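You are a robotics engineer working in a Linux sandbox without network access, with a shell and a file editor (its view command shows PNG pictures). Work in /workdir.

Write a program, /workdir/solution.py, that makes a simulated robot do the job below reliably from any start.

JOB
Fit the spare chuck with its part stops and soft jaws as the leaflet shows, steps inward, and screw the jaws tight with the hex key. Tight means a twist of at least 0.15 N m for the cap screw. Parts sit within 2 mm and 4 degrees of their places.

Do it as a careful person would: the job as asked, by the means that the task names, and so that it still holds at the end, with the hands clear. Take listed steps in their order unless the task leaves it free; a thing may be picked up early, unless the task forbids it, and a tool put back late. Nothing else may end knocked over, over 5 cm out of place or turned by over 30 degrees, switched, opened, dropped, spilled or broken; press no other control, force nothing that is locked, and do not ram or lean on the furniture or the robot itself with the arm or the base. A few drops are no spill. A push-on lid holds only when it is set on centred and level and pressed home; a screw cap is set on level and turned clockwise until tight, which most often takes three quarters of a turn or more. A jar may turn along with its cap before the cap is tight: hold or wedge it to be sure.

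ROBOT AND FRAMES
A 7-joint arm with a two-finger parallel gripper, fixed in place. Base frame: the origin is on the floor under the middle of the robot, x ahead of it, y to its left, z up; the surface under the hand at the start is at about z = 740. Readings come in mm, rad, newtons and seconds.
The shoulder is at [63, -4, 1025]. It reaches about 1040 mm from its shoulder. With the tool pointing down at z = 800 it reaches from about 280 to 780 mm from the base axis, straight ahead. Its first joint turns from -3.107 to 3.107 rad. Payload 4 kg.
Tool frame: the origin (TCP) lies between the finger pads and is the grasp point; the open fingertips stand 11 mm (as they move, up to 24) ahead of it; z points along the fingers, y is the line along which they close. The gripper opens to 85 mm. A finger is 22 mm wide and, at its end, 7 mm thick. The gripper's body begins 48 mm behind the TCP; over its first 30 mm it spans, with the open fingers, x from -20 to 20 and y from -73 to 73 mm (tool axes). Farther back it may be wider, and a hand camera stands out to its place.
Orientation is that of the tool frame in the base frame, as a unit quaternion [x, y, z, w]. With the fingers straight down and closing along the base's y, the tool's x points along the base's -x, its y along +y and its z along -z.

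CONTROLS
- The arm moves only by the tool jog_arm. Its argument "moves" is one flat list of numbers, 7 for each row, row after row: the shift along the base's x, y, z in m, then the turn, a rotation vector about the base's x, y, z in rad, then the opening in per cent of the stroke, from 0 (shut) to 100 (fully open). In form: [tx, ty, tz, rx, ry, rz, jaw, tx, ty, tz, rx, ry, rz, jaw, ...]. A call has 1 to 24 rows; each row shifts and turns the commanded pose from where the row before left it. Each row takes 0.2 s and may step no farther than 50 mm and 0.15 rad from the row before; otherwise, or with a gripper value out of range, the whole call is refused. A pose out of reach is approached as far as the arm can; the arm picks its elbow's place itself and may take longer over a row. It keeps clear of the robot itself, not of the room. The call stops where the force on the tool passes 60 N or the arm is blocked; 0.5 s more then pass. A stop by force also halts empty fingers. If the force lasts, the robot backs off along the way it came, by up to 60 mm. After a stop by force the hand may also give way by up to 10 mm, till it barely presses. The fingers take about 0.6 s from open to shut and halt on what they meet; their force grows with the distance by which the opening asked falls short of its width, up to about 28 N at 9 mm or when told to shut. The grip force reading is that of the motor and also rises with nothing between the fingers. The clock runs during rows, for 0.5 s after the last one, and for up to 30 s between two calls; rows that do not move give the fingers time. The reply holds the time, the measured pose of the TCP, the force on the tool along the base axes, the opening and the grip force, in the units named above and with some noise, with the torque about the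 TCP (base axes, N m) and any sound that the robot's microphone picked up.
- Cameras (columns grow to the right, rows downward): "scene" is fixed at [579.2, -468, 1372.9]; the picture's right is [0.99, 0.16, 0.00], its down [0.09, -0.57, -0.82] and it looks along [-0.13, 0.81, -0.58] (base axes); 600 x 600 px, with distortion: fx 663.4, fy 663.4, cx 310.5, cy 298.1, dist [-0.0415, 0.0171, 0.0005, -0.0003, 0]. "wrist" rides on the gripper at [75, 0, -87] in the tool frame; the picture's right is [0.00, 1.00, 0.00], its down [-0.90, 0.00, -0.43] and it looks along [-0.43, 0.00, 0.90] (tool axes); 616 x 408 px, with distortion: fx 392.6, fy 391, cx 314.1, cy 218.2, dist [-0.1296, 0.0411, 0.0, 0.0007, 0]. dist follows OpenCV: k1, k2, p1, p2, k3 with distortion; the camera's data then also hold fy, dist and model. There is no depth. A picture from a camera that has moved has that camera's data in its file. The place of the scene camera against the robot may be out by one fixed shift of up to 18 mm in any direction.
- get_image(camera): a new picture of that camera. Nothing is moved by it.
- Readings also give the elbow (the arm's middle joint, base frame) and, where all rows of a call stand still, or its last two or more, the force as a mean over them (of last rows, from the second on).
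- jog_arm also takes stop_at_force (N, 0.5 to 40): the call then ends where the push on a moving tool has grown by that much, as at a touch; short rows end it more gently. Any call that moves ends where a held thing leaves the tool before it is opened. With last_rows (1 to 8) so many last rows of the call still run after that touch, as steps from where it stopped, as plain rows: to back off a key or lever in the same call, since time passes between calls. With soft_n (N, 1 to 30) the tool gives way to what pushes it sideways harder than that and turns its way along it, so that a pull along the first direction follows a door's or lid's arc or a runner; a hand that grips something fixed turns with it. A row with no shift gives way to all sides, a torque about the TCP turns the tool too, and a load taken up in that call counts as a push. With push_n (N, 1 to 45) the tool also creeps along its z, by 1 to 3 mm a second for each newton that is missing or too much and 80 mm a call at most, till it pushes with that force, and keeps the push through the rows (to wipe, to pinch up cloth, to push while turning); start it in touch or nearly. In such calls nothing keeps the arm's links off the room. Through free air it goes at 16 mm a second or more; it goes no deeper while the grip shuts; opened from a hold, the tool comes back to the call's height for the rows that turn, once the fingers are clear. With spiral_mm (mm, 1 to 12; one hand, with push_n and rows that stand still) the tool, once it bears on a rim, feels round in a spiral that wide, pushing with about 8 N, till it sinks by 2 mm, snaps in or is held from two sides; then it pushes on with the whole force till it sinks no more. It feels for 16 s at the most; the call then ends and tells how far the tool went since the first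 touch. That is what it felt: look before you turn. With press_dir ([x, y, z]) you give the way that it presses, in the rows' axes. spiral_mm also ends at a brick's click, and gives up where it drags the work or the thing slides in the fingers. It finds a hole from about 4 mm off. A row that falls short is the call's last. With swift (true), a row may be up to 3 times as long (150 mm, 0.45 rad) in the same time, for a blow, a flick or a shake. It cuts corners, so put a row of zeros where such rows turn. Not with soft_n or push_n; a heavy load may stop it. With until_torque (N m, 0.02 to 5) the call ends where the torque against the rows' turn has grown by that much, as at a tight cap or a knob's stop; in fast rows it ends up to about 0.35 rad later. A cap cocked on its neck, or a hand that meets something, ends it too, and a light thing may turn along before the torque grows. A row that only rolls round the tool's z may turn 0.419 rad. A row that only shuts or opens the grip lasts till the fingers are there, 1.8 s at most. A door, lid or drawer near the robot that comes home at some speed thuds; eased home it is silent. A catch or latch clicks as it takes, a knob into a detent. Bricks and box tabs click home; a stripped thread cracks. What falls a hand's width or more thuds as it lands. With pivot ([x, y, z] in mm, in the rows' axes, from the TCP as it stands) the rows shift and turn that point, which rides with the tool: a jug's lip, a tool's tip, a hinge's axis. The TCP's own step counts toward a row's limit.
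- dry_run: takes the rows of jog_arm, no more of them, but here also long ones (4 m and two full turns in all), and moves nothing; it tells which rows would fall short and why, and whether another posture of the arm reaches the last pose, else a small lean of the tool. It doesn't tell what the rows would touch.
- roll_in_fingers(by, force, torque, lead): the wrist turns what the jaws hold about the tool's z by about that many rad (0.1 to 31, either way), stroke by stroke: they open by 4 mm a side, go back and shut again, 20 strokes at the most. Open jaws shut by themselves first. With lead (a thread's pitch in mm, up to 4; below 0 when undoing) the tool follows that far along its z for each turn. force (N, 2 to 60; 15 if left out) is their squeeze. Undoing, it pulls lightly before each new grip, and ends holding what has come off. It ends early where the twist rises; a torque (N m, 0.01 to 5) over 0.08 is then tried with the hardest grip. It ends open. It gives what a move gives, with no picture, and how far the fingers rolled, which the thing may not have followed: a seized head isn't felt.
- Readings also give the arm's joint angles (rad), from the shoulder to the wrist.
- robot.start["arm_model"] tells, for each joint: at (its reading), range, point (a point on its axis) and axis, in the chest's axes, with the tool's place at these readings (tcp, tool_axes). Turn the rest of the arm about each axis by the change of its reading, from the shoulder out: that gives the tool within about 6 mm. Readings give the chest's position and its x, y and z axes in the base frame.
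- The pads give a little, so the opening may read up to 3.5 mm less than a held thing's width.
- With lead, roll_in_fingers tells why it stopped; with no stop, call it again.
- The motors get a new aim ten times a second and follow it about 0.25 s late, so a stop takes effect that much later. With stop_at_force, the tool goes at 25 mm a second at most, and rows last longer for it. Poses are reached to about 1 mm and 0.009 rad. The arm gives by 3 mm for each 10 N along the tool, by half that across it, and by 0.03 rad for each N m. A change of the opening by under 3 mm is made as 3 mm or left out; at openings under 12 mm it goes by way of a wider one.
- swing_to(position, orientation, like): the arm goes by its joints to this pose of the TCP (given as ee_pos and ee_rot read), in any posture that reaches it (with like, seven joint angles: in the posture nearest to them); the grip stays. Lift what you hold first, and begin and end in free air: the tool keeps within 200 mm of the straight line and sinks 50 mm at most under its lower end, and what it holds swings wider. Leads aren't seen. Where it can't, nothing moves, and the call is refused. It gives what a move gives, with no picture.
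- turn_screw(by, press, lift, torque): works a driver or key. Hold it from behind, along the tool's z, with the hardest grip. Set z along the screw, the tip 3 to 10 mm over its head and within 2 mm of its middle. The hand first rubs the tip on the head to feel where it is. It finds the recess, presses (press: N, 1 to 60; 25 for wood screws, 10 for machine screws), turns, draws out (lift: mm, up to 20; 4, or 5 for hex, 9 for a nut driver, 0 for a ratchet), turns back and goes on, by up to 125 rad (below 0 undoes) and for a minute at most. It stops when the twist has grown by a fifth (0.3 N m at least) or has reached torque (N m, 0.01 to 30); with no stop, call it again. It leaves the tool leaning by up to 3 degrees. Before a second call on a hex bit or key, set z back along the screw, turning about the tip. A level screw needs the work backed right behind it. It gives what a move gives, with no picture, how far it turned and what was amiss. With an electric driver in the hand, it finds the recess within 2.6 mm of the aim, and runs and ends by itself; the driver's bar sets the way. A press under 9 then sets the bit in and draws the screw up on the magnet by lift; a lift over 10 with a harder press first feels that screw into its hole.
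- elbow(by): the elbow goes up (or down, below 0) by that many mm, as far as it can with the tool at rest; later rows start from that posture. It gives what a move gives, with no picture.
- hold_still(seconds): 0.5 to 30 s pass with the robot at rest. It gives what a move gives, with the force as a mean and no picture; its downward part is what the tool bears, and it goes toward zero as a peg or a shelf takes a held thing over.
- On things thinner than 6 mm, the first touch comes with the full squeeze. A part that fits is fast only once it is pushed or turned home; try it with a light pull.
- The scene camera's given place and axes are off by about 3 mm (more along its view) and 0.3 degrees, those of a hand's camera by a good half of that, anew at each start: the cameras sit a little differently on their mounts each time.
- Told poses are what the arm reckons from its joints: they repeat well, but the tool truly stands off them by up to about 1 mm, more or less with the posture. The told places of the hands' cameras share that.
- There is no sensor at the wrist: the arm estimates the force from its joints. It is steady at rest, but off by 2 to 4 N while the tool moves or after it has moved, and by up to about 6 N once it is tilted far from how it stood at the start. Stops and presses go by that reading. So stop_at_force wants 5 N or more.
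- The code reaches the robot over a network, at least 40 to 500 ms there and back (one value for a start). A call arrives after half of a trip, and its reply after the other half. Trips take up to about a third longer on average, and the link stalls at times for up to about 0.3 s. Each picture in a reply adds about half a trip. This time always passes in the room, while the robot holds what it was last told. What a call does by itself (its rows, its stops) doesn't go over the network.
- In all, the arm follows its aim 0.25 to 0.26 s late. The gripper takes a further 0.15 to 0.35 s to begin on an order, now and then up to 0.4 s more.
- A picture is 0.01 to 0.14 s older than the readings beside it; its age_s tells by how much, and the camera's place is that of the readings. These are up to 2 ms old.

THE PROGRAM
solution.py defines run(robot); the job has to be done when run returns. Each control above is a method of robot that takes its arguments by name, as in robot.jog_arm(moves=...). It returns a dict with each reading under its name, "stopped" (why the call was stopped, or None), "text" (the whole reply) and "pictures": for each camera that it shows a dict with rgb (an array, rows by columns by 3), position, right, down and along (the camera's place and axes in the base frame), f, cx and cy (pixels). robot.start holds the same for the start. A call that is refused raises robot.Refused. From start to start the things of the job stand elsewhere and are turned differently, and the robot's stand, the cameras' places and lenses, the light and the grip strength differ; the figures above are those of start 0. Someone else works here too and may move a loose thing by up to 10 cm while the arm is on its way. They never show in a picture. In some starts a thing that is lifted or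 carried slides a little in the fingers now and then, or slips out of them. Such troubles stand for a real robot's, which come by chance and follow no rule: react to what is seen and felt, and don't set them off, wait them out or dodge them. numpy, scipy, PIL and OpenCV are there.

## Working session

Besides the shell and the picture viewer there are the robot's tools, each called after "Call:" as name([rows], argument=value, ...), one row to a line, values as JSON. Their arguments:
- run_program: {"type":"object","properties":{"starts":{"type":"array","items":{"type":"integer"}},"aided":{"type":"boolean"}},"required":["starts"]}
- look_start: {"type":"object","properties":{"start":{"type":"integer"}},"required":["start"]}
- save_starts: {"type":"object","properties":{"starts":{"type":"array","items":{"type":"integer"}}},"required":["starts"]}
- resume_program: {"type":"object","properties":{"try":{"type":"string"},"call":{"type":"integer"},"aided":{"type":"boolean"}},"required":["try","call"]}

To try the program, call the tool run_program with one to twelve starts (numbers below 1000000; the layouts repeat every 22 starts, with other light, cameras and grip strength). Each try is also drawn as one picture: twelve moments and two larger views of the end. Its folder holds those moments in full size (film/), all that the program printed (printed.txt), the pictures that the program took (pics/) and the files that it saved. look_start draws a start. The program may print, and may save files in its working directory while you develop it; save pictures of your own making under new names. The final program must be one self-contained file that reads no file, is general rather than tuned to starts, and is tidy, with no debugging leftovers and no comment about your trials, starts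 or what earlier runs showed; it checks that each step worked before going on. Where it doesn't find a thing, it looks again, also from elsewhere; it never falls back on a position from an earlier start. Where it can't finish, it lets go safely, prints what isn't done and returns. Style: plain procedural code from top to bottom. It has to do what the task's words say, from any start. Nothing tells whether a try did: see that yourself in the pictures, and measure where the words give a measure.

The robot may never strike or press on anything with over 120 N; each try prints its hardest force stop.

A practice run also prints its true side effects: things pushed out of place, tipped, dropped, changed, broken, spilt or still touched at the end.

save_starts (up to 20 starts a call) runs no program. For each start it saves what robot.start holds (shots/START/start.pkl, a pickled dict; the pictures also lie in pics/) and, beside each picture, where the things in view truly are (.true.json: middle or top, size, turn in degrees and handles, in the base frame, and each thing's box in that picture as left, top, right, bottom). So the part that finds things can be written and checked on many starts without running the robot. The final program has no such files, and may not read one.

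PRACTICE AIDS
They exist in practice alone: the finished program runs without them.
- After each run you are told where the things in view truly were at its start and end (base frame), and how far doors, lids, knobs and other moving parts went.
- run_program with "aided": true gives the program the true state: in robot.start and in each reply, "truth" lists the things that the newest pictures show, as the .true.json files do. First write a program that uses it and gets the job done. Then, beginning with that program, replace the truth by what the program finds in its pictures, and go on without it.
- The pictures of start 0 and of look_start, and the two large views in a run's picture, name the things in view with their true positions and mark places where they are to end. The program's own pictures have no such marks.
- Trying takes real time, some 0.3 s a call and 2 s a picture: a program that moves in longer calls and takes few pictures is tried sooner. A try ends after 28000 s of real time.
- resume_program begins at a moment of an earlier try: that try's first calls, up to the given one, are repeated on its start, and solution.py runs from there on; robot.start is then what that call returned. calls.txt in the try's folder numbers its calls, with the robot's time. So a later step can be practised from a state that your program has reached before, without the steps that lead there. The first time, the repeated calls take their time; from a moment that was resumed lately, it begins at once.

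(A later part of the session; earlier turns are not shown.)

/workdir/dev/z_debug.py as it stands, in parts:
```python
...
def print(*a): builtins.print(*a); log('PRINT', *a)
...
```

Call:
run_program(starts=[0,1,4,13,39,7,8,9], aided=true)

```text
start 0: the program ran to its end; ended at 3042 s after 1547 calls; force stops 0; side effects: none; picture: runs/027_start0/film.png
truly, at the start (base frame, mm): part stop middle [428.0, 301.0, 760.0], turned -2.0 degrees; soft jaw middle [418.0, 507.0, 755.0], turned -5.0 degrees; part stop middle [461.0, 181.0, 760.0], turned 134.0 degrees; soft jaw middle [305.0, 325.0, 755.0], turned 65.0 degrees; part stop middle [488.0, 407.0, 760.0], turned 87.0 degrees; soft jaw middle [622.0, 421.0, 755.0], turned 132.0 degrees; cap screw middle [572.0, 44.0, 745.0], turned -33.0 degrees; cap screw middle [720.0, 164.0, 745.0], turned 86.0 degrees; cap screw middle [489.0, 213.0, 745.0], turned -165.0 degrees; stop block middle [332.0, 403.0, 751.0], turned -45.0 degrees; hex key middle [782.0, 270.0, 793.0], turned -33.0 degrees; key block middle [782.0, 270.0, 763.0], turned -33.0 degrees
truly, at the end (base frame, mm): part stop middle [564.0, 324.0, 808.0], turned 13.0 degrees; soft jaw middle [522.0, 304.0, 822.0], turned 165.0 degrees; part stop middle [548.0, 265.0, 808.0], turned 105.0 degrees; soft jaw middle [610.0, 327.0, 822.0], turned 45.0 degrees; part stop middle [607.0, 281.0, 808.0], turned -74.0 degrees; soft jaw middle [586.0, 239.0, 822.0], turned -75.0 degrees; cap screw middle [609.0, 327.0, 818.0], turned -124.0 degrees; cap screw middle [522.0, 303.0, 818.0], turned -118.0 degrees; cap screw middle [586.0, 240.0, 818.0], turned -134.0 degrees; stop block middle [332.0, 403.0, 751.0], turned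 -45.0 degrees; screw block middle [685.0, 49.0, 753.0], turned -46.0 degrees; hex key middle [782.0, 271.0, 793.0], turned -33.0 degrees; key block middle [782.0, 270.0, 763.0], turned -33.0 degrees
trouble: the jaw slipped
trouble: the jaw slipped
trouble: the screw slipped
trouble: the key has shifted in the fingers
trouble: the key does not go in
trouble: the key slipped
done

start 1: the program ran to its end; ended at 2554 s after 1354 calls; force stops 0; side effects: none; picture: runs/027_start1/film.png
truly, at the start (base frame, mm): part stop middle [449.0, 71.0, 760.0], turned 45.0 degrees; soft jaw middle [605.0, 267.0, 755.0], turned 123.0 degrees; part stop middle [528.0, 433.0, 760.0], turned -66.0 degrees; soft jaw middle [389.0, 360.0, 755.0], turned 54.0 degrees; part stop middle [509.0, 380.0, 760.0], turned 175.0 degrees; soft jaw middle [528.0, 5.0, 755.0], turned 171.0 degrees; cap screw middle [590.0, -39.0, 745.0], turned 166.0 degrees; cap screw middle [643.0, -83.0, 745.0], turned -72.0 degrees; cap screw middle [722.0, -142.0, 745.0], turned -10.0 degrees; stop block middle [474.0, 191.0, 751.0], turned -45.0 degrees
truly, at the end (base frame, mm): part stop middle [690.0, 53.0, 808.0], turned 103.0 degrees; soft jaw middle [752.0, 115.0, 822.0], turned 45.0 degrees; part stop middle [705.0, 112.0, 808.0], turned 40.0 degrees; soft jaw middle [728.0, 27.0, 822.0], turned -75.0 degrees; part stop middle [748.0, 69.0, 808.0], turned -124.0 degrees; soft jaw middle [663.0, 91.0, 822.0], turned 165.0 degrees; cap screw middle [728.0, 28.0, 818.0], turned 164.0 degrees; cap screw middle [751.0, 115.0, 818.0], turned -53.0 degrees; cap screw middle [664.0, 91.0, 818.0], turned -160.0 degrees; stop block middle [474.0, 191.0, 751.0],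 turned -45.0 degrees
trouble: the screw slipped
trouble: the key has shifted in the fingers
trouble: the key has shifted in the fingers
done

start 4: the program ran to its end; ended at 2078 s after 1197 calls; force stops 0; side effects: none; picture: runs/027_start4/film.png
truly, at the start (base frame, mm): part stop middle [378.0, 530.0, 760.0], turned 166.0 degrees; soft jaw middle [323.0, 468.0, 755.0], turned 159.0 degrees; part stop middle [253.0, 558.0, 760.0], turned -66.0 degrees; soft jaw middle [336.0, 291.0, 755.0], turned 58.0 degrees; part stop middle [191.0, 465.0, 760.0], turned 121.0 degrees; soft jaw middle [379.0, 211.0, 755.0], turned -171.0 degrees; cap screw middle [617.0, 105.0, 745.0], turned -112.0 degrees; cap screw middle [560.0, 176.0, 745.0], turned 62.0 degrees; cap screw middle [620.0, -44.0, 745.0], turned -108.0 degrees; screw block middle [615.0, 50.0, 753.0], turned -45.0 degrees; hex key middle [721.0, 179.0, 793.0], turned -76.0 degrees; key block middle [721.0, 179.0, 763.0], turned -76.0 degrees
truly, at the end (base frame, mm): part stop middle [477.0, 265.0, 808.0], turned 48.0 degrees; soft jaw middle [539.0, 327.0, 822.0], turned 45.0 degrees; part stop middle [536.0, 281.0, 808.0], turned 160.0 degrees; soft jaw middle [451.0, 304.0, 822.0], turned 165.0 degrees; part stop middle [493.0, 324.0, 808.0], turned 27.0 degrees; soft jaw middle [516.0, 239.0, 822.0], turned -75.0 degrees; cap screw middle [515.0, 240.0, 818.0], turned -125.0 degrees; cap screw middle [452.0, 303.0, 818.0], turned -57.0 degrees; stop block middle [262.0, 403.0, 751.0], turned -45.0 degrees; hex key middle [721.0, 178.0, 793.0], turned -76.0 degrees; screw block middle [615.0, 50.0, 753.0], turned -45.0 degrees; key block middle [721.0, 179.0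, 763.0], turned -76.0 degrees
trouble: the stop slipped
trouble: the stop slipped
trouble: the jaw is not where it was
done

start 13: the program ran to its end; ended at 1907 s after 1004 calls; force stops 0; side effects: none; picture: runs/027_start13/film.png
truly, at the start (base frame, mm): part stop middle [601.0, 270.0, 760.0], turned 177.0 degrees; soft jaw middle [603.0, 547.0, 755.0], turned 108.0 degrees; part stop middle [489.0, 229.0, 760.0], turned 105.0 degrees; soft jaw middle [727.0, 525.0, 755.0], turned 75.0 degrees; part stop middle [680.0, 236.0, 772.0], turned 157.0 degrees; soft jaw middle [789.0, 338.0, 755.0], turned 124.0 degrees; cap screw middle [513.0, 117.0, 745.0], turned -160.0 degrees; cap screw middle [494.0, 182.0, 745.0], turned 180.0 degrees; cap screw middle [663.0, -191.0, 745.0], turned -75.0 degrees; screw block middle [570.0, -100.0, 753.0], turned -90.0 degrees; hex key middle [746.0, -106.0, 793.0], turned -65.0 degrees
truly, at the end (base frame, mm): part stop middle [677.0, 120.0, 808.0], turned 104.0 degrees; soft jaw middle [634.0, 196.0, 822.0], turned 120.0 degrees; part stop middle [625.0, 150.0, 808.0], turned 89.0 degrees; soft jaw middle [713.0, 150.0, 822.0], turned 0.0 degrees; part stop middle [678.0, 180.0, 808.0], turned 141.0 degrees; soft jaw middle [634.0, 104.0, 822.0], turned -120.0 degrees; cap screw middle [634.0, 195.0, 818.0], turned -162.0 degrees; cap screw middle [634.0, 105.0, 818.0], turned 136.0 degrees; cap screw middle [712.0, 150.0, 818.0], turned 65.0 degrees; screw block middle [570.0, -100.0, 753.0], turned -90.0 degrees; hex key middle [746.0, -106.0, 793.0], turned -65.0 degrees; stop block middle [570.0, 400.0, 751.0], turned -90.0 degrees; key block middle [746.0, -106.0, 763.0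], turned -65.0 degrees
trouble: the screw slipped
trouble: the screw slipped
trouble: the key has shifted in the fingers
done

start 39: the program ran to its end; ended at 3546 s after 1596 calls; force stops 0; side effects: none; picture: runs/027_start39/film.png
truly, at the start (base frame, mm): part stop middle [378.0, 576.0, 760.0], turned -171.0 degrees; soft jaw middle [310.0, 563.0, 755.0], turned -119.0 degrees; part stop middle [257.0, 440.0, 760.0], turned -81.0 degrees; soft jaw middle [490.0, 571.0, 755.0], turned -146.0 degrees; part stop middle [522.0, 403.0, 772.0], turned -15.0 degrees; soft jaw middle [273.0, 347.0, 755.0], turned -3.0 degrees; cap screw middle [638.0, 200.0, 745.0], turned 34.0 degrees; cap screw middle [453.0, 308.0, 745.0], turned -96.0 degrees; cap screw middle [724.0, 87.0, 745.0], turned -178.0 degrees; stop block middle [191.0, 544.0, 751.0], turned -45.0 degrees; screw block middle [544.0, 191.0, 753.0], turned -45.0 degrees; hex key middle [664.0, 336.0, 793.0], turned -18.0 degrees
truly, at the end (base frame, mm): part stop middle [422.0, 465.0, 808.0], turned 143.0 degrees; soft jaw middle [380.0, 445.0, 822.0], turned 165.0 degrees; part stop middle [407.0, 407.0, 808.0], turned -63.0 degrees; soft jaw middle [445.0, 380.0, 822.0], turned -75.0 degrees; part stop middle [465.0, 422.0, 808.0], turned -24.0 degrees; soft jaw middle [469.0, 469.0, 822.0], turned 46.0 degrees; cap screw middle [468.0, 468.0, 818.0], turned 119.0 degrees; cap screw middle [445.0, 381.0, 818.0], turned -59.0 degrees; cap screw middle [381.0, 445.0, 818.0], turned -162.0 degrees; screw block middle [544.0, 191.0, 753.0], turned -45.0 degrees; stop block middle [191.0, 544.0, 751.0], turned -45.0 degrees; hex key middle [664.0, 336.0, 793.0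], turned -18.0 degrees; key block middle [664.0, 336.0, 763.0], turned -18.0 degrees
trouble: the stop slipped
trouble: the stop is not where it was
trouble: the stop slipped
trouble: the stop slipped
trouble: the stop slipped
trouble: the jaw slipped
trouble: the screw slipped
trouble: the key has shifted in the fingers
trouble: the key has shifted in the fingers
done

start 7: the program ran to its end; ended at 1943 s after 1135 calls; force stops 0; side effects: none; picture: runs/027_start7/film.png
truly, at the start (base frame, mm): part stop middle [480.0, 223.0, 760.0], turned 174.0 degrees; soft jaw middle [705.0, 377.0, 755.0], turned -3.0 degrees; part stop middle [488.0, 133.0, 760.0], turned 116.0 degrees; soft jaw middle [418.0, 370.0, 755.0], turned 80.0 degrees; part stop middle [659.0, 273.0, 760.0], turned -128.0 degrees; soft jaw middle [465.0, 558.0, 755.0], turned -9.0 degrees; cap screw middle [526.0, 21.0, 745.0], turned -141.0 degrees; cap screw middle [468.0, -131.0, 745.0], turned 168.0 degrees; cap screw middle [574.0, 4.0, 745.0], turned -157.0 degrees; stop block middle [520.0, 400.0, 751.0], turned -90.0 degrees
truly, at the end (base frame, mm): part stop middle [628.0, 120.0, 808.0], turned -140.0 degrees; soft jaw middle [584.0, 104.0, 822.0], turned -120.0 degrees; part stop middle [575.0, 150.0, 808.0], turned 177.0 degrees; soft jaw middle [663.0, 150.0, 822.0], turned 0.0 degrees; part stop middle [628.0, 180.0, 808.0], turned -177.0 degrees; soft jaw middle [584.0, 196.0, 822.0], turned 120.0 degrees; cap screw middle [584.0, 195.0, 818.0], turned 76.0 degrees; cap screw middle [662.0, 150.0, 818.0], turned -131.0 degrees; cap screw middle [584.0, 105.0, 818.0], turned 99.0 degrees; screw block middle [520.0, -100.0, 753.0],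 turned -90.0 degrees; hex key middle [736.0, 2.0, 793.0], turned -58.0 degrees; key block middle [736.0, 2.0, 763.0], turned -58.0 degrees; stop block middle [520.0, 400.0, 751.0], turned -90.0 degrees
done

start 8: the program ran to its end; ended at 1563 s after 925 calls; force stops 0; side effects: none; picture: runs/027_start8/film.png
truly, at the start (base frame, mm): part stop middle [391.0, 584.0, 760.0], turned 25.0 degrees; soft jaw middle [264.0, 756.0, 755.0], turned 164.0 degrees; part stop middle [173.0, 721.0, 760.0], turned -151.0 degrees; soft jaw middle [266.0, 291.0, 755.0], turned 105.0 degrees; part stop middle [445.0, 470.0, 772.0], turned 34.0 degrees; soft jaw middle [306.0, 498.0, 755.0], turned 155.0 degrees; cap screw middle [307.0, 342.0, 745.0], turned -179.0 degrees; cap screw middle [559.0, 5.0, 745.0], turned 153.0 degrees; cap screw middle [605.0, 142.0, 745.0], turned -78.0 degrees; stop block middle [191.0, 474.0, 751.0], turned -45.0 degrees
truly, at the end (base frame, mm): part stop middle [422.0, 395.0, 808.0], turned -5.0 degrees; soft jaw middle [380.0, 375.0, 822.0], turned 165.0 degrees; part stop middle [465.0, 352.0, 808.0], turned -119.0 degrees; soft jaw middle [445.0, 310.0, 822.0], turned -75.0 degrees; part stop middle [407.0, 336.0, 808.0], turned 94.0 degrees; soft jaw middle [469.0, 398.0, 822.0], turned 45.0 degrees; cap screw middle [381.0, 374.0, 818.0], turned 150.0 degrees; cap screw middle [445.0, 310.0, 818.0], turned -135.0 degrees; cap screw middle [468.0, 397.0, 818.0], turned -77.0 degrees; hex key middle [650.0, 273.0, 793.0], turned -48.0 degrees; stop block middle [191.0, 474.0, 751.0], turned -45.0 degrees; screw block middle [544.0, 120.0, 753.0], turned -45.0 degrees; key block middle [649.0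, 273.0, 763.0], turned -48.0 degrees; leaflet middle [715.0, 475.0, 873.0], turned -42.0 degrees
done

start 9: the program ran to its end; ended at 2309 s after 1220 calls; force stops 0; side effects: none; picture: runs/027_start9/film.png
truly, at the start (base frame, mm): part stop middle [472.0, 551.0, 760.0], turned -15.0 degrees; soft jaw middle [304.0, 183.0, 755.0], turned 97.0 degrees; part stop middle [515.0, 417.0, 760.0], turned -23.0 degrees; soft jaw middle [372.0, 501.0, 755.0], turned -1.0 degrees; part stop middle [456.0, 368.0, 760.0], turned -174.0 degrees; soft jaw middle [699.0, 402.0, 755.0], turned 48.0 degrees; cap screw middle [429.0, 265.0, 745.0], turned 44.0 degrees; cap screw middle [504.0, -24.0, 745.0], turned -9.0 degrees; cap screw middle [489.0, -105.0, 745.0], turned -115.0 degrees; stop block middle [370.0, 400.0, 751.0], turned -90.0 degrees
truly, at the end (base frame, mm): part stop middle [425.0, 150.0, 808.0], turned 46.0 degrees; soft jaw middle [434.0, 196.0, 822.0], turned 119.0 degrees; part stop middle [478.0, 119.0, 808.0], turned -37.0 degrees; soft jaw middle [434.0, 104.0, 822.0], turned -120.0 degrees; part stop middle [477.0, 180.0, 808.0], turned -130.0 degrees; soft jaw middle [513.0, 150.0, 822.0], turned 0.0 degrees; cap screw middle [434.0, 105.0, 818.0], turned -147.0 degrees; cap screw middle [512.0, 150.0, 818.0], turned -158.0 degrees; cap screw middle [434.0, 195.0, 818.0], turned 105.0 degrees; hex key middle [605.0, -36.0, 793.0], turned -90.0 degrees; key block middle [606.0, -36.0, 763.0], turned -90.0 degrees; screw block middle [370.0, -100.0, 753.0], turned -90.0 degrees; stop block middle [370.0, 400.0, 751.0], turned -90.0 degrees; leaflet middle [794.0, 63.0, 873.0], turned -88.0 degrees
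trouble: the stop slipped
trouble: the jaw slipped
trouble: the screw is not where it was
trouble: the screw slipped
trouble: the key has shifted in the fingers
trouble: the key has shifted in the fingers
done
```

```bash
cd /workdir && for s in 1 9 13; do echo "=== $s"; grep -E -B6 "key has shifted" runs/027_start$s/log.txt | grep -E "grip |key mid|PRINT|TRUE" | cut -c1-230; done; for s in 0; do echo "=== $s"; grep -E "MOVE|LIFT|PUT DOWN|PRINT|guess|examined|found|gone" runs/027_start$s/log.txt | cut -c1-200; done
```

```text
=== 1
  grip 1 [-0.33 -0.11 -0.06] -0.2 tip [ 0.6  -0.36  0.08] [0.75 0.81] 0.83
    key mid [744.28 114.4  899.46] yaw 73.1 tilt 5.2 score 0.81 TRUE [744.0, 114.0, 901.0] yaw -107.0 tilt 5 z [851.0, 950.0]
PRINT trouble: the key has shifted in the fingers
  grip 36 [-0.22 -0.01  6.68] 0.7 tip [-0.68  0.44 -6.66] [0.29 0.81] 0.69
    key mid [726.84  27.99 907.13] yaw 66.3 tilt 1.1 score 0.81 TRUE [726.0, 28.0, 908.0] yaw -114.0 tilt 2 z [860.0, 956.0]
PRINT trouble: the key has shifted in the fingers
=== 9
  grip 36 [-0.07 -0.11  3.01] 0.4 tip [-0.49 -0.28 -3.  ] [0.31 0.83] 0.71
    key mid [433.77 194.09 911.04] yaw -93.5 tilt 0.5 score 0.96 TRUE [434.0, 195.0, 913.0] yaw 87.0 tilt 1 z [865.0, 961.0]
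PRINT trouble: the key has shifted in the fingers
  grip 36 [-0.38 -0.04  5.09] 0.2 tip [ 0.16 -0.05 -5.09] [0.38 0.81] 0.77
    key mid [433.93 194.5  904.07] yaw 91.6 tilt 0.2 score 0.96 TRUE [434.0, 195.0, 906.0] yaw -88.0 tilt 0 z [858.0, 953.0]
PRINT trouble: the key has shifted in the fingers
=== 13
  grip 3 [0.12 0.28 9.57] 0.2 tip [-0.27  0.58 -9.57] [0.27 0.77] 0.81
    key mid [633.75 195.26 903.36] yaw -97.3 tilt 0.1 score 0.98 TRUE [633.0, 196.0, 905.0] yaw 83.0 tilt 0 z [857.0, 952.0]
PRINT trouble: the key has shifted in the fingers
=== 0
MOVE stop  r475 cost 0.4 w16 hc0 | take c0.0 lean 0 open 30 span 481 | put c0.4 lean 0 open 30 span 610 -> chuck
MOVE stop  r590 cost 0.4 w16 hc0 | take c0.0 lean 0 open 30 span 594 | put c0.4 lean 0 open 30 span 626 -> chuck
MOVE stop  r440 cost 0.4 w16 hc0 | take c0.0 lean 0 open 30 span 445 | put c0.4 lean 0 open 30 span 567 -> chuck
MOVE jaw   r407 cost 0.1 w26 hc0 | take c0.0 lean 0 open 40 span 413 | put c0.1 lean 0 open 40 span 653 -> chuck
MOVE jaw   r620 cost 0.1 w26 hc0 | take c0.0 lean 0 open 40 span 624 | put c0.1 lean 0 open 40 span 591 -> chuck
PRINT trouble: the jaw slipped
  guess jaw mid [418.76 537.54 754.57] yaw -10.8 tilt 2.5 score 1.13 TRUE [419.0, 537.0, 755.0] yaw -11.0 tilt 0 z [740.0, 770.0]
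  examined jaw mid [418.63 537.19 755.81] yaw -11.1 tilt 1.2 score 1.11 TRUE [419.0, 537.0, 755.0] yaw -11.0 tilt 0 z [740.0, 770.0] False
  found jaw mid [418.63 537.19 755.81] yaw -11.1 tilt 1.2 score 1.11 TRUE [419.0, 537.0, 755.0] yaw -11.0 tilt 0 z [740.0, 770.0]
MOVE jaw   r646 cost 0.1 w26 hc0 | take c0.1 lean 1 open 40 span 649 | put c0.1 lean 0 open 40 span 565 -> chuck
PRINT trouble: the jaw slipped
  guess jaw mid [463.77 461.13 755.58] yaw -67.6 tilt 2.6 score 1.11 TRUE [464.0, 461.0, 755.0] yaw -68.0 tilt 0 z [740.0, 770.0]
  examined jaw mid [464.1  460.91 755.93] yaw -67.7 tilt 1.4 score 1.11 TRUE [464.0, 461.0, 755.0] yaw -68.0 tilt 0 z [740.0, 770.0] False
  found jaw mid [464.1  460.91 755.93] yaw -67.7 tilt 1.4 score 1.11 TRUE [464.0, 461.0, 755.0] yaw -68.0 tilt 0 z [740.0, 770.0]
MOVE jaw   r613 cost 0.1 w26 hc0 | take c0.0 lean 1 open 40 span 609 | put c0.1 lean 0 open 40 span 565 -> chuck
MOVE jaw   r702 cost 0.8 w26 hc0 | take c0.7 lean 0 open 40 span 704 | put c0.1 lean 0 open 40 span 591 -> chuck
MOVE screw r701 cost 3.2 w13 hc0.7 | take c2.1 lean 55 open 27 span 405 | put c0.4 lean 30 open 27 span 455 -> chuck
MOVE screw r532 cost 3.5 w13 hc0.5 | take c0.0 lean 5 open 27 span 526 | put c3.0 lean 90 open 27 span 664 -> chuck
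PRINT trouble: the screw slipped
  guess screw mid [648.22 170.95 745.13] yaw -90.5 tilt 83.4 score 1.08 TRUE [648.0, 171.0, 745.0] yaw -87.0 tilt 85 z [734.0, 756.0]
  examined screw mid [648.2  170.94 745.76] yaw -29.4 tilt 84.7 score 0.93 TRUE [648.0, 171.0, 745.0] yaw -87.0 tilt 85 z [734.0, 756.0] False
  found screw mid [648.2  170.94 745.76] yaw -29.4 tilt 84.7 score 0.93 TRUE [648.0, 171.0, 745.0] yaw -87.0 tilt 85 z [734.0, 756.0]
MOVE screw r592 cost 3.8 w13 hc0.5 | take c0.3 lean 6 open 27 span 608 | put c3.0 lean 90 open 27 span 664 -> chuck
MOVE screw r468 cost 8.1 w7.4 hc5.5 | take c0.0 lean 5 open 21.4 span 464 | put c0.0 lean 5 open 21.4 span 463 -> table
MOVE screw r464 cost 2.6 w13 hc0.7 | take c1.5 lean 55 open 27 span 615 | put c0.4 lean 30 open 27 span 586 -> chuck
MOVE key   r769 cost 1.4 w16 hc0 | take c0.7 lean 29 open 30 span 694 | put c0.7 lean 30 open 30 span 670 -> screw block
MOVE key   r659 cost 0.0 w70 hc0 | take c0.0 lean 7 open 84 span 622 | put c0.0 lean 7 open 84 span 622 -> hand
PRINT trouble: the key has shifted in the fingers
PUT DOWN key   r552 cost 0.0 w69.6 hc0 | take c0.0 lean 3 open 83.6 span 648 | put c0.0 lean 3 open 83.6 span 648 -> screw block
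MOVE key   r659 cost 0.0 w70 hc0 | take c0.0 lean 7 open 84 span 622 | put c0.0 lean 7 open 84 span 622 -> hand
MOVE key   r578 cost 1.4 w70.1 hc0 | take c0.0 lean 2 open 84.1 span 655 | put c0.0 lean 2 open 84.1 span 655 -> screw block
MOVE key   r659 cost 1.4 w16 hc0 | take c1.0 lean 31 open 30 span 646 | put c0.4 lean 30 open 30 span 683 -> key block
PRINT trouble: the key does not go in
PUT DOWN key   r762 cost 0.3 w16.1 hc0 | take c0.3 lean 27 open 30.1 span 665 | put c0.3 lean 27 open 30.1 span 665 -> key block
PRINT in put_down the key does not go in
PUT DOWN key   r763 cost 0.5 w16.1 hc0 | take c0.5 lean 28 open 30.1 span 540 | put c0.5 lean 28 open 30.1 span 540 -> screw block
PRINT in put_down the key slipped
  guess key mid [653.7   18.08 746.81] yaw 66.7 tilt 89.6 score 0.97 TRUE [653.0, 19.0, 748.0] yaw -114.0 tilt 90 z [740.0, 756.0]
  examined key mid [653.35  18.22 747.89] yaw -113.4 tilt 89.7 score 0.88 TRUE [653.0, 19.0, 748.0] yaw -114.0 tilt 90 z [740.0, 756.0] False
  found key mid [653.35  18.22 747.89] yaw -113.4 tilt 89.7 score 0.88 TRUE [653.0, 19.0, 748.0] yaw -114.0 tilt 90 z [740.0, 756.0]
LIFT key   r637 cost 2.0 w19 hc2.0 | take c0.0 lean 0 open 33 span 554 | put c0.0 lean 0 open 33 span 554 -> hand
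MOVE key   r637 cost 3.4 w19.9 hc0 | take c0.3 lean 4 open 33.9 span 524 | put c0.3 lean 4 open 33.9 span 524 -> table
PRINT trouble: the key slipped
  guess key mid [567.08 102.96 747.76] yaw -30.9 tilt 89.1 score 0.95 TRUE [567.0, 103.0, 748.0] yaw -31.0 tilt 90 z [740.0, 756.0]
  examined key mid [567.23 103.05 747.71] yaw 149.2 tilt 89.5 score 0.87 TRUE [567.0, 103.0, 748.0] yaw -31.0 tilt 90 z [740.0, 756.0] False
  found key mid [567.23 103.05 747.71] yaw 149.2 tilt 89.5 score 0.87 TRUE [567.0, 103.0, 748.0] yaw -31.0 tilt 90 z [740.0, 756.0]
MOVE key   r551 cost 4.5 w70 hc1.5 | take c0.4 lean 30 open 84 span 414 | put c1.5 lean 60 open 84 span 630 -> key block
MOVE key   r770 cost 1.1 w16 hc0 | take c0.4 lean 30 open 30 span 659 | put c0.7 lean 30 open 30 span 691 -> key block
PRINT done
```

```bash
cd /workdir && for s in 39 4; do echo "=== $s"; grep -E "LIFT|PUT DOWN|PRINT|guess|examined|gone" runs/027_start$s/log.txt | cut -c1-190; done; grep -h END runs/027_start*/log.txt
```

```text
=== 39
PRINT trouble: the stop slipped
  guess stop mid [263.91 463.89 748.82] yaw 165.0 tilt 83.3 score 1.04 TRUE [263.0, 464.0, 748.0] yaw -15.0 tilt 90 z [738.0, 758.0]
  examined stop mid [263.6  463.87 747.91] yaw -14.7 tilt 90.1 score 0.97 TRUE [263.0, 464.0, 748.0] yaw -15.0 tilt 90 z [738.0, 758.0] False
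PRINT trouble: the stop is not where it was
  guess stop mid [263.89 464.   747.83] yaw -19.1 tilt 89.2 score 1.00 TRUE [263.0, 464.0, 748.0] yaw -15.0 tilt 90 z [738.0, 758.0]
  examined stop mid [263.58 463.84 747.88] yaw -14.4 tilt 90.1 score 0.99 TRUE [263.0, 464.0, 748.0] yaw -15.0 tilt 90 z [738.0, 758.0] False
PRINT trouble: the stop slipped
  gone jaw mid [311.11 562.18 754.99] yaw -118.8 tilt 0.0 score 0.00
  guess stop mid [268.25 454.33 747.8 ] yaw -19.8 tilt 90.0 score 0.97 TRUE [267.0, 454.0, 748.0] yaw -16.0 tilt 90 z [737.0, 759.0]
  examined stop mid [268.02 454.27 747.89] yaw 163.5 tilt 89.8 score 0.98 TRUE [267.0, 454.0, 748.0] yaw -16.0 tilt 90 z [737.0, 759.0] False
  guess jaw mid [345.7  634.   754.66] yaw -118.6 tilt 2.3 score 0.85 TRUE [344.0, 634.0, 755.0] yaw -118.0 tilt 0 z [740.0, 770.0]
  examined jaw mid [345.21 634.1  755.77] yaw -118.1 tilt 1.5 score 1.05 TRUE [344.0, 634.0, 755.0] yaw -118.0 tilt 0 z [740.0, 770.0] False
PRINT trouble: the stop slipped
  guess stop mid [274.23 454.73 747.32] yaw -20.8 tilt 88.3 score 0.98 TRUE [273.0, 455.0, 748.0] yaw 162.0 tilt 90 z [738.0, 758.0]
  examined stop mid [274.01 454.58 747.85] yaw -17.6 tilt 90.0 score 0.99 TRUE [273.0, 455.0, 748.0] yaw 162.0 tilt 90 z [738.0, 758.0] False
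  guess jaw mid [345.45 634.28 754.47] yaw -118.1 tilt 2.2 score 1.02 TRUE [344.0, 634.0, 755.0] yaw -118.0 tilt 0 z [740.0, 770.0]
  examined jaw mid [345.19 634.1  755.77] yaw -118.2 tilt 1.5 score 1.05 TRUE [344.0, 634.0, 755.0] yaw -118.0 tilt 0 z [740.0, 770.0] False
  guess stop mid [356.75 279.17 747.17] yaw -160.3 tilt 86.4 score 1.04 TRUE [356.0, 280.0, 748.0] yaw 30.0 tilt 90 z [739.0, 757.0]
  examined stop mid [356.57 279.25 747.87] yaw 30.2 tilt 89.7 score 1.00 TRUE [356.0, 280.0, 748.0] yaw 30.0 tilt 90 z [739.0, 757.0] False
PRINT trouble: the stop slipped
  guess stop mid [351.38 247.24 747.35] yaw 19.1 tilt 93.0 score 1.03 TRUE [351.0, 248.0, 748.0] yaw -177.0 tilt 90 z [737.0, 759.0]
  examined stop mid [351.25 247.57 747.91] yaw -159.6 tilt 89.8 score 1.01 TRUE [351.0, 248.0, 748.0] yaw -177.0 tilt 90 z [737.0, 759.0] False
  guess jaw mid [345.48 634.   754.68] yaw -118.1 tilt 1.9 score 1.02 TRUE [344.0, 634.0, 755.0] yaw -118.0 tilt 0 z [740.0, 770.0]
  examined jaw mid [345.11 634.15 755.77] yaw -118.0 tilt 1.5 score 1.03 TRUE [344.0, 634.0, 755.0] yaw -118.0 tilt 0 z [740.0, 770.0] False
PRINT trouble: the jaw slipped
  guess jaw mid [391.96 657.37 754.39] yaw -102.2 tilt 2.0 score 1.06 TRUE [391.0, 657.0, 755.0] yaw -102.0 tilt 0 z [740.0, 770.0]
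  examined jaw mid [391.71 657.03 755.7 ] yaw -102.3 tilt 1.3 score 1.06 TRUE [391.0, 657.0, 755.0] yaw -102.0 tilt 0 z [740.0, 770.0] False
PRINT trouble: the screw slipped
  guess screw mid [398.54 289.87 745.11] yaw -122.8 tilt 86.7 score 1.11 TRUE [398.0, 290.0, 745.0] yaw -142.0 tilt 85 z [735.0, 755.0]
  examined screw mid [398.31 289.87 745.79] yaw -122.4 tilt 84.1 score 1.00 TRUE [398.0, 290.0, 745.0] yaw -142.0 tilt 85 z [735.0, 755.0] False
PRINT trouble: the key has shifted in the fingers
PUT DOWN key   r546 cost 0.0 w69.9 hc0 | take c0.0 lean 4 open 83.9 span 496 | put c0.0 lean 4 open 83.9 span 496 -> screw block
PRINT trouble: the key has shifted in the fingers
PUT DOWN key   r542 cost 0.0 w69.5 hc0 | take c0.0 lean 3 open 83.5 span 500 | put c0.0 lean 3 open 83.5 span 500 -> screw block
PRINT done
=== 4
PRINT trouble: the stop slipped
  guess stop mid [469.93 398.87 751.49] yaw 35.4 tilt 104.3 score 0.91 TRUE [470.0, 399.0, 753.0] yaw -149.0 tilt 106 z [737.0, 770.0]
  examined stop mid [469.98 398.74 753.59] yaw -26.5 tilt 107.3 score 0.88 TRUE [470.0, 399.0, 753.0] yaw -149.0 tilt 106 z [737.0, 770.0] False
  guess stop mid [445.8  483.93 747.36] yaw 59.9 tilt 96.1 score 1.04 TRUE [446.0, 484.0, 748.0] yaw -120.0 tilt 90 z [737.0, 759.0]
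  examined stop mid [445.93 483.92 748.32] yaw 59.5 tilt 90.5 score 0.96 TRUE [446.0, 484.0, 748.0] yaw -120.0 tilt 90 z [737.0, 759.0] False
PRINT trouble: the stop slipped
  guess stop mid [390.65 523.58 747.57] yaw -116.0 tilt 87.6 score 1.00 TRUE [390.0, 524.0, 748.0] yaw -116.0 tilt 90 z [739.0, 757.0]
  examined stop mid [390.8  523.42 748.38] yaw 64.4 tilt 90.6 score 0.98 TRUE [390.0, 524.0, 748.0] yaw -116.0 tilt 90 z [739.0, 757.0] False
PRINT trouble: the jaw is not where it was
  gone jaw mid [379.55 210.56 755.27] yaw -170.0 tilt 0.0 score 0.00
  guess jaw mid [434.   162.01 754.42] yaw -176.5 tilt 1.5 score 1.10 TRUE [433.0, 163.0, 755.0] yaw -177.0 tilt 0 z [740.0, 770.0]
  examined jaw mid [433.78 162.14 756.02] yaw -176.6 tilt 1.4 score 1.07 TRUE [433.0, 163.0, 755.0] yaw -177.0 tilt 0 z [740.0, 770.0] False
PRINT done
END 3041.4 cpu 111.238571165
END 2553.5 cpu 119.968558531
END 1906.8 cpu 49.799500775
END 3546.0 cpu 172.68363004
END 2078.4 cpu 74.400806224
END 1943.0 cpu 35.366011973
END 1563.4 cpu 46.567916608
END 2308.6 cpu 57.494845254
```

```bash
cd /workdir && for s in 0 1 4 13 39 7 8 9; do echo "=== $s"; awk '/MOVE key/{f=1} f' runs/027_start$s/log.txt | grep -E "  grip |PRINT|twists|MOVE" | python -c "
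import sys,re
o=[]
for l in sys.stdin:
    if l.startswith('  grip'):
        m=re.match(r'  grip \d+ \[\s*(\S+)\s+(\S+)\s+(\S+)\s*\] (\S+)',l); z=float(m.group(3)); sw=float(m.group(4))
        o.append('.' if abs(z)<1.5 and abs(sw)<1.5 else f'<{z:.0f},{sw:.0f}>')
    elif 'twists' in l: o.append('T')
    elif 'MOVE' in l: o.append(' M')
    else: o.append('!')
print(''.join(o))"; done; grep -n -B14 -m1 "key has shifted" runs/027_start13/log.txt | cut -c1-250
```

```text
=== 0
 M<13,-0> M.<6,0>.......T...T.<7,0>.T<2,-0>!. M<3,-1>..T...<7,0>..<5,2>..T M. M<4,-1>...<4,-1>...!<5,-2>.......!! M! M. M.!
=== 1
 M.. M<1,-8><4,2><-0,-2>......!. M.T<3,-1>...<8,0>....T<4,0><7,1>!. M<-3,12><3,-13> M<6,-1>...<6,-0>..T<6,1> M. M.!
=== 4
 M.......<5,-1>.T.<3,0>.......T<5,0>...<3,0>...T M.!
=== 13
 M..<4,-0><3,0>..<7,0>.T..<10,0>!<3,-0> M<3,-1>..<6,0>...T........T M<5,0>!
=== 39
 M<-0,-2><4,2><3,-1>...<3,-0>.T..<14,2>!. M..<7,0>....T<2,0>.<6,1>...<7,-0>!<6,-0> M...T M.!
=== 7
 M..T.......T.........T.........T M.!
=== 8
 M........T.........T........T M.!
=== 9
 M.....<6,0>.<6,0>.T<3,0>!. M<8,-0>.....<3,0><5,0>!. M..T......<6,1>..T M.!
750-#602 t1179.4 jog_arm {'moves': '8 rows', 'stop_at_force': 7.0} -> [632.8, 195.2, 929.8] w70.0 F[-0.3, -0.2, 1.5] T[0.0, -0.08, 0.27] q[-0.06, 1.03, -1.1, 0.98, 0.86, 1.54, 2.23] {'stopped': "stopped in row 8: the force on the tool changed by as m
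751-  peck 0 -5.8
752-#603 t1185.2 jog_arm {'moves': '24 rows', 'push_n': 10, 'until_torque': 0.4} -> [635.3, 194.2, 929.1] w70.0 F[-2.1, 0.2, 8.7] T[0.14, 0.13, -0.01] q[0.19, 0.82, -0.32, 1.03, 0.25, 1.31, -0.89] 
753-#604 t1188.6 jog_arm {'moves': '13 rows', 'push_n': 10, 'until_torque': 0.4} -> [633.4, 193.8, 928.7] w70.0 F[-2.2, -0.5, 10.0] T[-0.03, 0.17, 0.09] q[0.39, 0.81, 0.14, 1.01, -0.1, 1.34, -2.55] 
754-#606 picture 105
755-   TRUE stroke [([634.0, 195.0, 824.0], 54.0, 0, [803.0, 846.0]), ([634.0, 195.0, 888.0], 139.0, 0, [841.0, 936.0])] diff 35.0 tip [635.11 195.13 839.25]
756-  off [ 0.19 -1.1  -6.87] None
757-#607 t1192.4 jog_arm {'moves': '8 rows'} -> [633.1, 194.2, 947.7] w70.0 F[0.7, -0.2, -1.0] T[0.12, 0.01, -0.17] q[0.38, 0.79, 0.13, 0.98, -0.09, 1.39, -2.5] 
758-#608 t1198.2 jog_arm {'moves': '13 rows'} -> [633.4, 193.9, 948.0] w70.0 F[-0.4, 0.3, 0.2] T[0.0, -0.16, 0.08] q[-0.04, 1.02, -1.11, 0.94, 0.87, 1.6, 2.23] 
759-#609 t1199.3 jog_arm {'moves': '2 rows'} -> [632.8, 195.2, 948.1] w70.0 F[-0.4, 0.1, -0.7] T[0.07, -0.25, 0.08] q[-0.05, 1.02, -1.12, 0.94, 0.86, 1.59, 2.24] 
760-#610 t1200.4 jog_arm {'moves': '2 rows'} -> [632.5, 195.7, 955.0] w70.0 F[-0.2, -0.8, -0.6] T[0.19, -0.13, -0.03] q[-0.04, 1.01, -1.12, 0.93, 0.86, 1.6, 2.25] 
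761-#612 picture 106
762-  grip 3 [0.12 0.28 9.57] 0.2 tip [-0.27  0.58 -9.57] [0.27 0.77] 0.81
763-    key mid [633.75 195.26 903.36] yaw -97.3 tilt 0.1 score 0.98 TRUE [633.0, 196.0, 905.0] yaw 83.0 tilt 0 z [857.0, 952.0]
764:PRINT trouble: the key has shifted in the fingers
```

```bash
cd /workdir && awk '/MOVE stop/{f=1} /MOVE jaw/{f=0} f' runs/027_start39/log.txt | grep -E -B3 "slipped|not where|^MOVE" | grep -v -E "picture|^--|MILESTONE|found|examined" | cut -c1-250
```

```text
MOVE stop  r482 cost 0.4 w16 hc0 | take c0.0 lean 0 open 30 span 487 | put c0.4 lean 0 open 30 span 601 -> chuck
#59 t134.0 jog_arm {'moves': '8 rows', 'stop_at_force': 7.0} -> [257.5, 439.7, 785.4] w30.0 F[-0.9, 1.7, -0.1] T[-0.3, -0.14, 0.03] q[1.15, 0.74, 0.0, 1.71, 0.0, 0.7, -1.39] 
#60 t135.4 jog_arm {'moves': '1 rows'} -> [257.5, 439.9, 785.7] w16.0 F[-1.0, 1.7, -0.2] T[-0.3, -0.17, 0.04] q[1.15, 0.74, 0.0, 1.71, 0.0, 0.7, -1.39] 
#61 t137.4 jog_arm {'moves': '7 rows'} -> [257.6, 440.3, 830.6] w0.0 F[-0.6, 2.9, -2.2] T[-0.44, -0.02, -0.14] q[1.15, 0.66, 0.0, 1.68, -0.0, 0.8, -1.38] {'stopped': 'stopped in row 7: the held thing left the tool; the commanded pose is now the measu
PRINT trouble: the stop slipped
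MOVE stop  r658 cost 0.4 w16 hc0 | take c0.0 lean 0 open 30 span 662 | put c0.4 lean 0 open 30 span 601 -> chuck
#93 t224.3 jog_arm {'moves': '12 rows', 'stop_at_force': 7.0} -> [379.2, 575.6, 803.6] w30.0 F[0.1, 2.2, 0.1] T[-0.28, 0.04, 0.11] q[1.05, 1.06, -0.02, 0.89, 0.02, 1.19, 0.52] 
  seen [-0.06  0.5  -0.  ] 1.0 stop mid [378.8  575.71 760.49] yaw 1.2 tilt 0.0 score 0.16 TRUE [378.0, 576.0, 760.0] yaw -171.0 tilt 0 z [740.0, 781.0]
PRINT trouble: the stop is not where it was
MOVE stop  r658 cost 0.4 w16 hc0 | take c0.0 lean 0 open 30 span 662 | put c0.4 lean 0 open 30 span 601 -> chuck
  placed [-0.2   0.26 -0.09] 0.88 stop mid [422.86 464.97 808.4 ] yaw -75.1 tilt 0.1 score 0.89 TRUE [422.0, 465.0, 808.0] yaw 143.0 tilt 0 z [788.0, 829.0]
MOVE stop  r613 cost 0.7 w16 hc0.7 | take c0.0 lean 0 open 30 span 623 | put c0.0 lean 0 open 30 span 602 -> chuck
  placed [ 0.69  0.39 -0.33] 0.92 stop mid [466.48 422.07 808.16] yaw 164.9 tilt 0.3 score 0.95 TRUE [465.0, 422.0, 808.0] yaw -24.0 tilt 0 z [788.0, 829.0]
MOVE stop  r486 cost 4.7 w16 hc0.5 | take c0.7 lean 7 open 30 span 527 | put c0.0 lean 0 open 30 span 411 -> table
#174 t408.9 jog_arm {'moves': '7 rows', 'stop_at_force': 7.0} -> [267.6, 473.2, 766.9] w29.6 F[0.2, 2.5, -0.1] T[-0.45, 0.04, 0.12] q[1.08, 0.84, -0.02, 1.57, -0.14, 0.77, 0.32] 
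#175 t410.3 jog_arm {'moves': '1 rows'} -> [267.7, 473.3, 767.1] w15.6 F[0.3, 2.5, 0.1] T[-0.44, 0.05, 0.12] q[1.08, 0.84, -0.02, 1.57, -0.14, 0.77, 0.32] 
#176 t412.2 jog_arm {'moves': '7 rows'} -> [268.1, 473.2, 812.2] w0.0 F[0.9, 1.1, -0.8] T[-0.27, 0.12, -0.2] q[1.08, 0.76, -0.02, 1.54, -0.13, 0.87, 0.31] {'stopped': 'stopped in row 7: the held thing left the tool; the commanded pose is now the meas
PRINT trouble: the stop slipped
MOVE stop  r479 cost 4.4 w16 hc0.5 | take c0.4 lean 5 open 30 span 516 | put c0.0 lean 0 open 30 span 411 -> table
#228 t569.6 jog_arm {'moves': '7 rows'} -> [272.3, 463.8, 812.1] w15.6 F[-0.3, -0.5, -4.8] T[0.14, 0.03, -0.17] q[1.09, 0.74, 0.01, 1.58, -0.12, 0.83, 0.28] 
#229 t571.0 swing_to {'position': [271.35, 464.06, 852.1]} -> [271.5, 464.1, 852.7] w15.6 F[-0.2, 2.9, -1.7] T[-0.46, 0.11, -0.16] q[1.1, 0.68, 0.01, 1.55, -0.11, 0.93, 0.26] 
#230 t573.0 swing_to {'position': [362.61, 272.62, 852.15]} -> [282.0, 452.6, 852.0] w0.0 F[0.9, 2.7, 1.6] T[-0.48, 0.14, 0.0] q[1.07, 0.66, 0.01, 1.58, -0.11, 0.91, 0.14] {'stopped': 'the held thing left the tool; the commanded pose is now the measu
PRINT trouble: the stop slipped
MOVE stop  r482 cost 4.5 w16 hc0.5 | take c0.5 lean 6 open 30 span 520 | put c0.0 lean 0 open 30 span 411 -> table
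MOVE stop  r412 cost 5.1 w16 hc2 | take c2.5 lean 60 open 30 span 477 | put c0.6 lean 30 open 30 span 653 -> chuck
#354 t932.3 jog_arm {'moves': '1 rows'} -> [370.5, 258.1, 765.7] w16.0 F[3.1, 2.5, -1.2] T[0.14, 0.24, 0.47] q[0.03, 1.09, -0.07, 1.75, -0.88, 1.17, 2.67] 
#355 t934.5 jog_arm {'moves': '7 rows'} -> [370.9, 258.6, 810.8] w16.0 F[1.8, 2.5, -1.3] T[0.08, 0.25, 0.21] q[0.04, 0.99, -0.06, 1.78, -0.87, 1.23, 2.62] 
#356 t936.1 swing_to {'position': [371.22, 258.68, 850.98]} -> [371.6, 258.8, 851.3] w0.0 F[2.8, 2.6, -1.8] T[0.07, 0.41, 0.16] q[0.04, 0.89, -0.07, 1.79, -0.85, 1.27, 2.55] {'stopped': 'the held thing left the tool; the commanded pose is now the mea
PRINT trouble: the stop slipped
MOVE stop  r395 cost 5.4 w16 hc2 | take c1.2 lean 15 open 30 span 335 | put c2.2 lean 75 open 30 span 581 -> chuck
```

```bash
cd /workdir && awk '/-> key block/{f=1} f' runs/027_start0/log.txt | grep -E "MOVE|PUT|PRINT|  grip|sunk|key mid|anchor" | head -90 | cut -c1-170
```

```text
MOVE key   r659 cost 1.4 w16 hc0 | take c1.0 lean 31 open 30 span 646 | put c0.4 lean 30 open 30 span 683 -> key block
  anchor screw block [-0.64  0.11 -0.18] 0.95 0.72
  seen [-1.23 -0.26 -0.2 ] 0.83 key mid [713.4   16.79 793.34] yaw 90.1 tilt 5.5 score 0.75 TRUE [713.0, 17.0, 794.0] yaw -90.0 tilt 5 z [745.0, 842.0]
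  anchor screw block [-0.71  0.23 -0.21] 0.86 0.7
  seen [-0.35 -0.23 -0.21] 0.83 key mid [713.28  16.66 793.15] yaw 90.1 tilt 5.2 score 0.48 TRUE [713.0, 17.0, 794.0] yaw -90.0 tilt 5 z [745.0, 842.0]
  grip 1 [0.35 0.03 4.08] -1.3 tip [ 1.4  -0.63 -4.06] [0.56 0.65] 0.83
    key mid [776.43 260.86 852.11] yaw 146.9 tilt 1.0 score 0.97 TRUE [777.0, 261.0, 852.0] yaw -33.0 tilt 1 z [804.0, 901.0]
  anchor key block [-0.24 -0.25 -0.12] 0.36 0.97
  sunk 0 [-0.1 -0.3 39.2]
  grip 9 [ 0.26 -0.28 -0.6 ] 0.1 tip [-0.52 -0.01  0.6 ] [0.63 0.71] 0.77
    key mid [775.71 260.9  833.49] yaw 147.0 tilt 0.2 score 0.97 TRUE [776.0, 261.0, 833.0] yaw -33.0 tilt 0 z [786.0, 881.0]
  sunk 1 [ 0.68  0.09 40.1 ]
  sunk 2 [-0.24  0.95 39.92]
  sunk 3 [-0.14 -1.05 40.02]
  sunk 4 [ 0.76  1.65 39.92]
  grip 9 [ 0.05 -0.13  0.09] -0.2 tip [ 0.05 -0.29 -0.09] [0.74 0.69] 0.74
    key mid [776.83 262.65 833.51] yaw 147.0 tilt 0.3 score 0.97 TRUE [777.0, 263.0, 833.0] yaw -33.0 tilt 0 z [786.0, 881.0]
  sunk 5 [-0.53  1.09 39.81]
  sunk 6 [-1.18  0.06 39.82]
  sunk 7 [-1.28 -1.04 39.92]
  sunk 8 [ 0.03 -2.08 40.11]
  grip 9 [0.1  0.31 0.29] -0.2 tip [ 0.23 -0.01 -0.29] [0.52 0.7 ] 0.74
    key mid [776.38 259.45 833.51] yaw 147.1 tilt 0.3 score 0.97 TRUE [777.0, 259.0, 833.0] yaw -33.0 tilt 0 z [786.0, 881.0]
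  sunk 9 [ 1.87  0.44 43.38]
  grip 2 [-0.13 -0.43  3.51] -1.2 tip [ 1.47 -1.3  -3.49] [0.48 0.67] 0.79
    key mid [776.86 260.44 851.58] yaw 147.0 tilt 1.2 score 0.97 TRUE [777.0, 261.0, 852.0] yaw -33.0 tilt 1 z [803.0, 900.0]
  anchor key block [ 0.65  0.53 -0.11] 0.38 0.97
  sunk 0 [ 0.38 -0.11 39.98]
  grip 9 [0.14 0.19 0.16] -0.4 tip [ 0.44 -0.1  -0.16] [0.65 0.71] 0.72
    key mid [776.63 261.23 833.51] yaw 147.0 tilt 0.6 score 0.97 TRUE [777.0, 261.0, 834.0] yaw -33.0 tilt 0 z [786.0, 881.0]
  sunk 1 [ 0.37  0.47 39.65]
  sunk 2 [-0.78  1.11 39.55]
  sunk 3 [-0.19 -0.67 39.57]
  sunk 4 [ 1.07  1.53 39.57]
  grip 9 [ 0.    0.03 -0.29] -0.1 tip [ 0.05 -0.14  0.29] [0.71 0.72] 0.66
    key mid [777.2  262.55 833.55] yaw 147.1 tilt 0.1 score 0.97 TRUE [778.0, 263.0, 833.0] yaw -33.0 tilt 0 z [786.0, 881.0]
  sunk 5 [-0.33  1.13 39.86]
  sunk 6 [-1.33  0.13 39.76]
  sunk 7 [-1.53 -1.57 39.96]
  sunk 8 [ 0.87 -1.87 39.76]
  grip 9 [ 0.    0.21 -0.1 ] 0.1 tip [0.11 0.35 0.1 ] [0.64 0.72] 0.7
    key mid [777.08 259.59 833.55] yaw 147.0 tilt 0.1 score 0.97 TRUE [778.0, 260.0, 833.0] yaw -33.0 tilt 0 z [786.0, 881.0]
  sunk 9 [ 2.07 -0.26 39.86]
PRINT trouble: the key does not go in
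PUT DOWN key   r762 cost 0.3 w16.1 hc0 | take c0.3 lean 27 open 30.1 span 665 | put c0.3 lean 27 open 30.1 span 665 -> key block
  grip 10 [-0.12  0.14  4.7 ] -2.1 tip [ 1.52  2.87 -4.63] [0.54 0.65] 0.81
    key mid [777.03 262.79 850.8 ] yaw -119.9 tilt 2.4 score 0.97 TRUE [777.0, 263.0, 851.0] yaw 60.0 tilt 2 z [802.0, 900.0]
  anchor key block [ 0.49  0.18 -0.21] 0.43 0.97
  sunk 0 [-0.22 -0.31 39.88]
  grip 9 [-0.05  0.1  -0.02] -0.1 tip [0.1  0.18 0.02] [0.69 0.71] 0.69
    key mid [776.69 261.36 833.39] yaw -119.9 tilt 0.1 score 0.97 TRUE [777.0, 262.0, 833.0] yaw 60.0 tilt 0 z [786.0, 881.0]
  sunk 1 [ 0.42  0.2  39.9 ]
  sunk 2 [-0.68  1.1  39.6 ]
  sunk 3 [-0.02 -1.31 39.71]
  sunk 4 [ 0.62  1.4  39.7 ]
  grip 9 [ 0.03  0.11 -0.27] 0.1 tip [-0.21 -0.02  0.27] [0.65 0.71] 0.65
    key mid [777.23 262.87 833.36] yaw -119.9 tilt 0.1 score 0.97 TRUE [778.0, 263.0, 834.0] yaw 60.0 tilt 0 z [786.0, 881.0]
  sunk 5 [-0.64  1.27 40.18]
  sunk 6 [-1.5   0.08 39.88]
  sunk 7 [-1.1  -1.82 39.78]
  sunk 8 [ 0.36 -1.43 39.98]
  grip 9 [ 0.1 -0.1  0.1] -0.0 tip [-0.11 -0.03 -0.1 ] [0.63 0.71] 0.68
    key mid [776.95 259.92 833.36] yaw -120.0 tilt 0.1 score 0.97 TRUE [777.0, 261.0, 833.0] yaw 60.0 tilt 0 z [786.0, 881.0]
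  sunk 9 [ 1.65 -0.36 39.98]
  grip 1 [ 0.18 -0.04  0.  ] 0.6 tip [-0.51 -0.97  0.  ] [0.96 0.7 ] 0.95
    key mid [776.29 260.29 855.07] yaw -120.0 tilt 0.6 score 0.97 TRUE [777.0, 261.0, 855.0] yaw 60.0 tilt 0 z [808.0, 903.0]
  anchor key block [ 0.28 -0.1  -0.19] 0.44 0.96
  sunk 0 [ 0.85 -0.4  39.81]
  grip 9 [-0.03  0.22  0.12] -0.6 tip [ 0.33  0.94 -0.12] [0.68 0.7 ] 0.72
    key mid [776.22 261.07 833.39] yaw -119.9 tilt 0.6 score 0.97 TRUE [777.0, 262.0, 834.0] yaw 60.0 tilt 0 z [786.0, 881.0]
  sunk 1 [ 0.8  -0.61 39.74]
  sunk 2 [-0.38  0.32 39.74]
  sunk 3 [-0.89 -1.32 39.73]
  sunk 4 [ 1.21  1.28 39.93]
  grip 9 [ 0.29 -0.07  0.1 ] 0.5 tip [-0.67 -0.86 -0.09] [0.51 0.7 ] 0.58
    key mid [777.48 261.92 833.33] yaw -120.0 tilt 0.7 score 0.97 TRUE [778.0, 263.0, 834.0] yaw 60.0 tilt 1 z [786.0, 881.0]
  sunk 5 [-0.7   1.67 39.58]
  sunk 6 [-1.61  0.48 39.59]
  sunk 7 [-1.3  -1.03 39.48]
  sunk 8 [ 0.8  -1.63 39.58]
  grip 9 [-0.2  -0.19 -0.35] -0.3 tip [0.48 0.39 0.35] [0.56 0.72] 0.65
    key mid [777.73 259.55 833.43] yaw -119.9 tilt 0.4 score 0.97 TRUE [778.0, 260.0, 833.0] yaw 60.0 tilt 0 z [786.0, 881.0]
  sunk 9 [ 2.55 -0.04 40.11]
PRINT in put_down the key does not go in
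PUT DOWN key   r763 cost 0.5 w16.1 hc0 | take c0.5 lean 28 open 30.1 span 540 | put c0.5 lean 28 open 30.1 span 540 -> screw block
PRINT in put_down the key slipped
  guess key mid [653.7   18.08 746.81] yaw 66.7 tilt 89.6 score 0.97 TRUE [653.0, 19.0, 748.0] yaw -114.0 tilt 90 z [740.0, 756.0]
  examined key mid [653.35  18.22 747.89] yaw -113.4 tilt 89.7 score 0.88 TRUE [653.0, 19.0, 748.0] yaw -114.0 tilt 90 z [740.0, 756.0] False
  found key mid [653.35  18.22 747.89] yaw -113.4 tilt 89.7 score 0.88 TRUE [653.0, 19.0, 748.0] yaw -114.0 tilt 90 z [740.0, 756.0]
  seen [-0.02  0.   -0.  ] 1.0 key mid [653.39  18.35 747.89] yaw -113.6 tilt 89.7 score 0.93 TRUE [653.0, 19.0, 748.0] yaw -114.0 tilt 90 z [740.0, 756.0]
```

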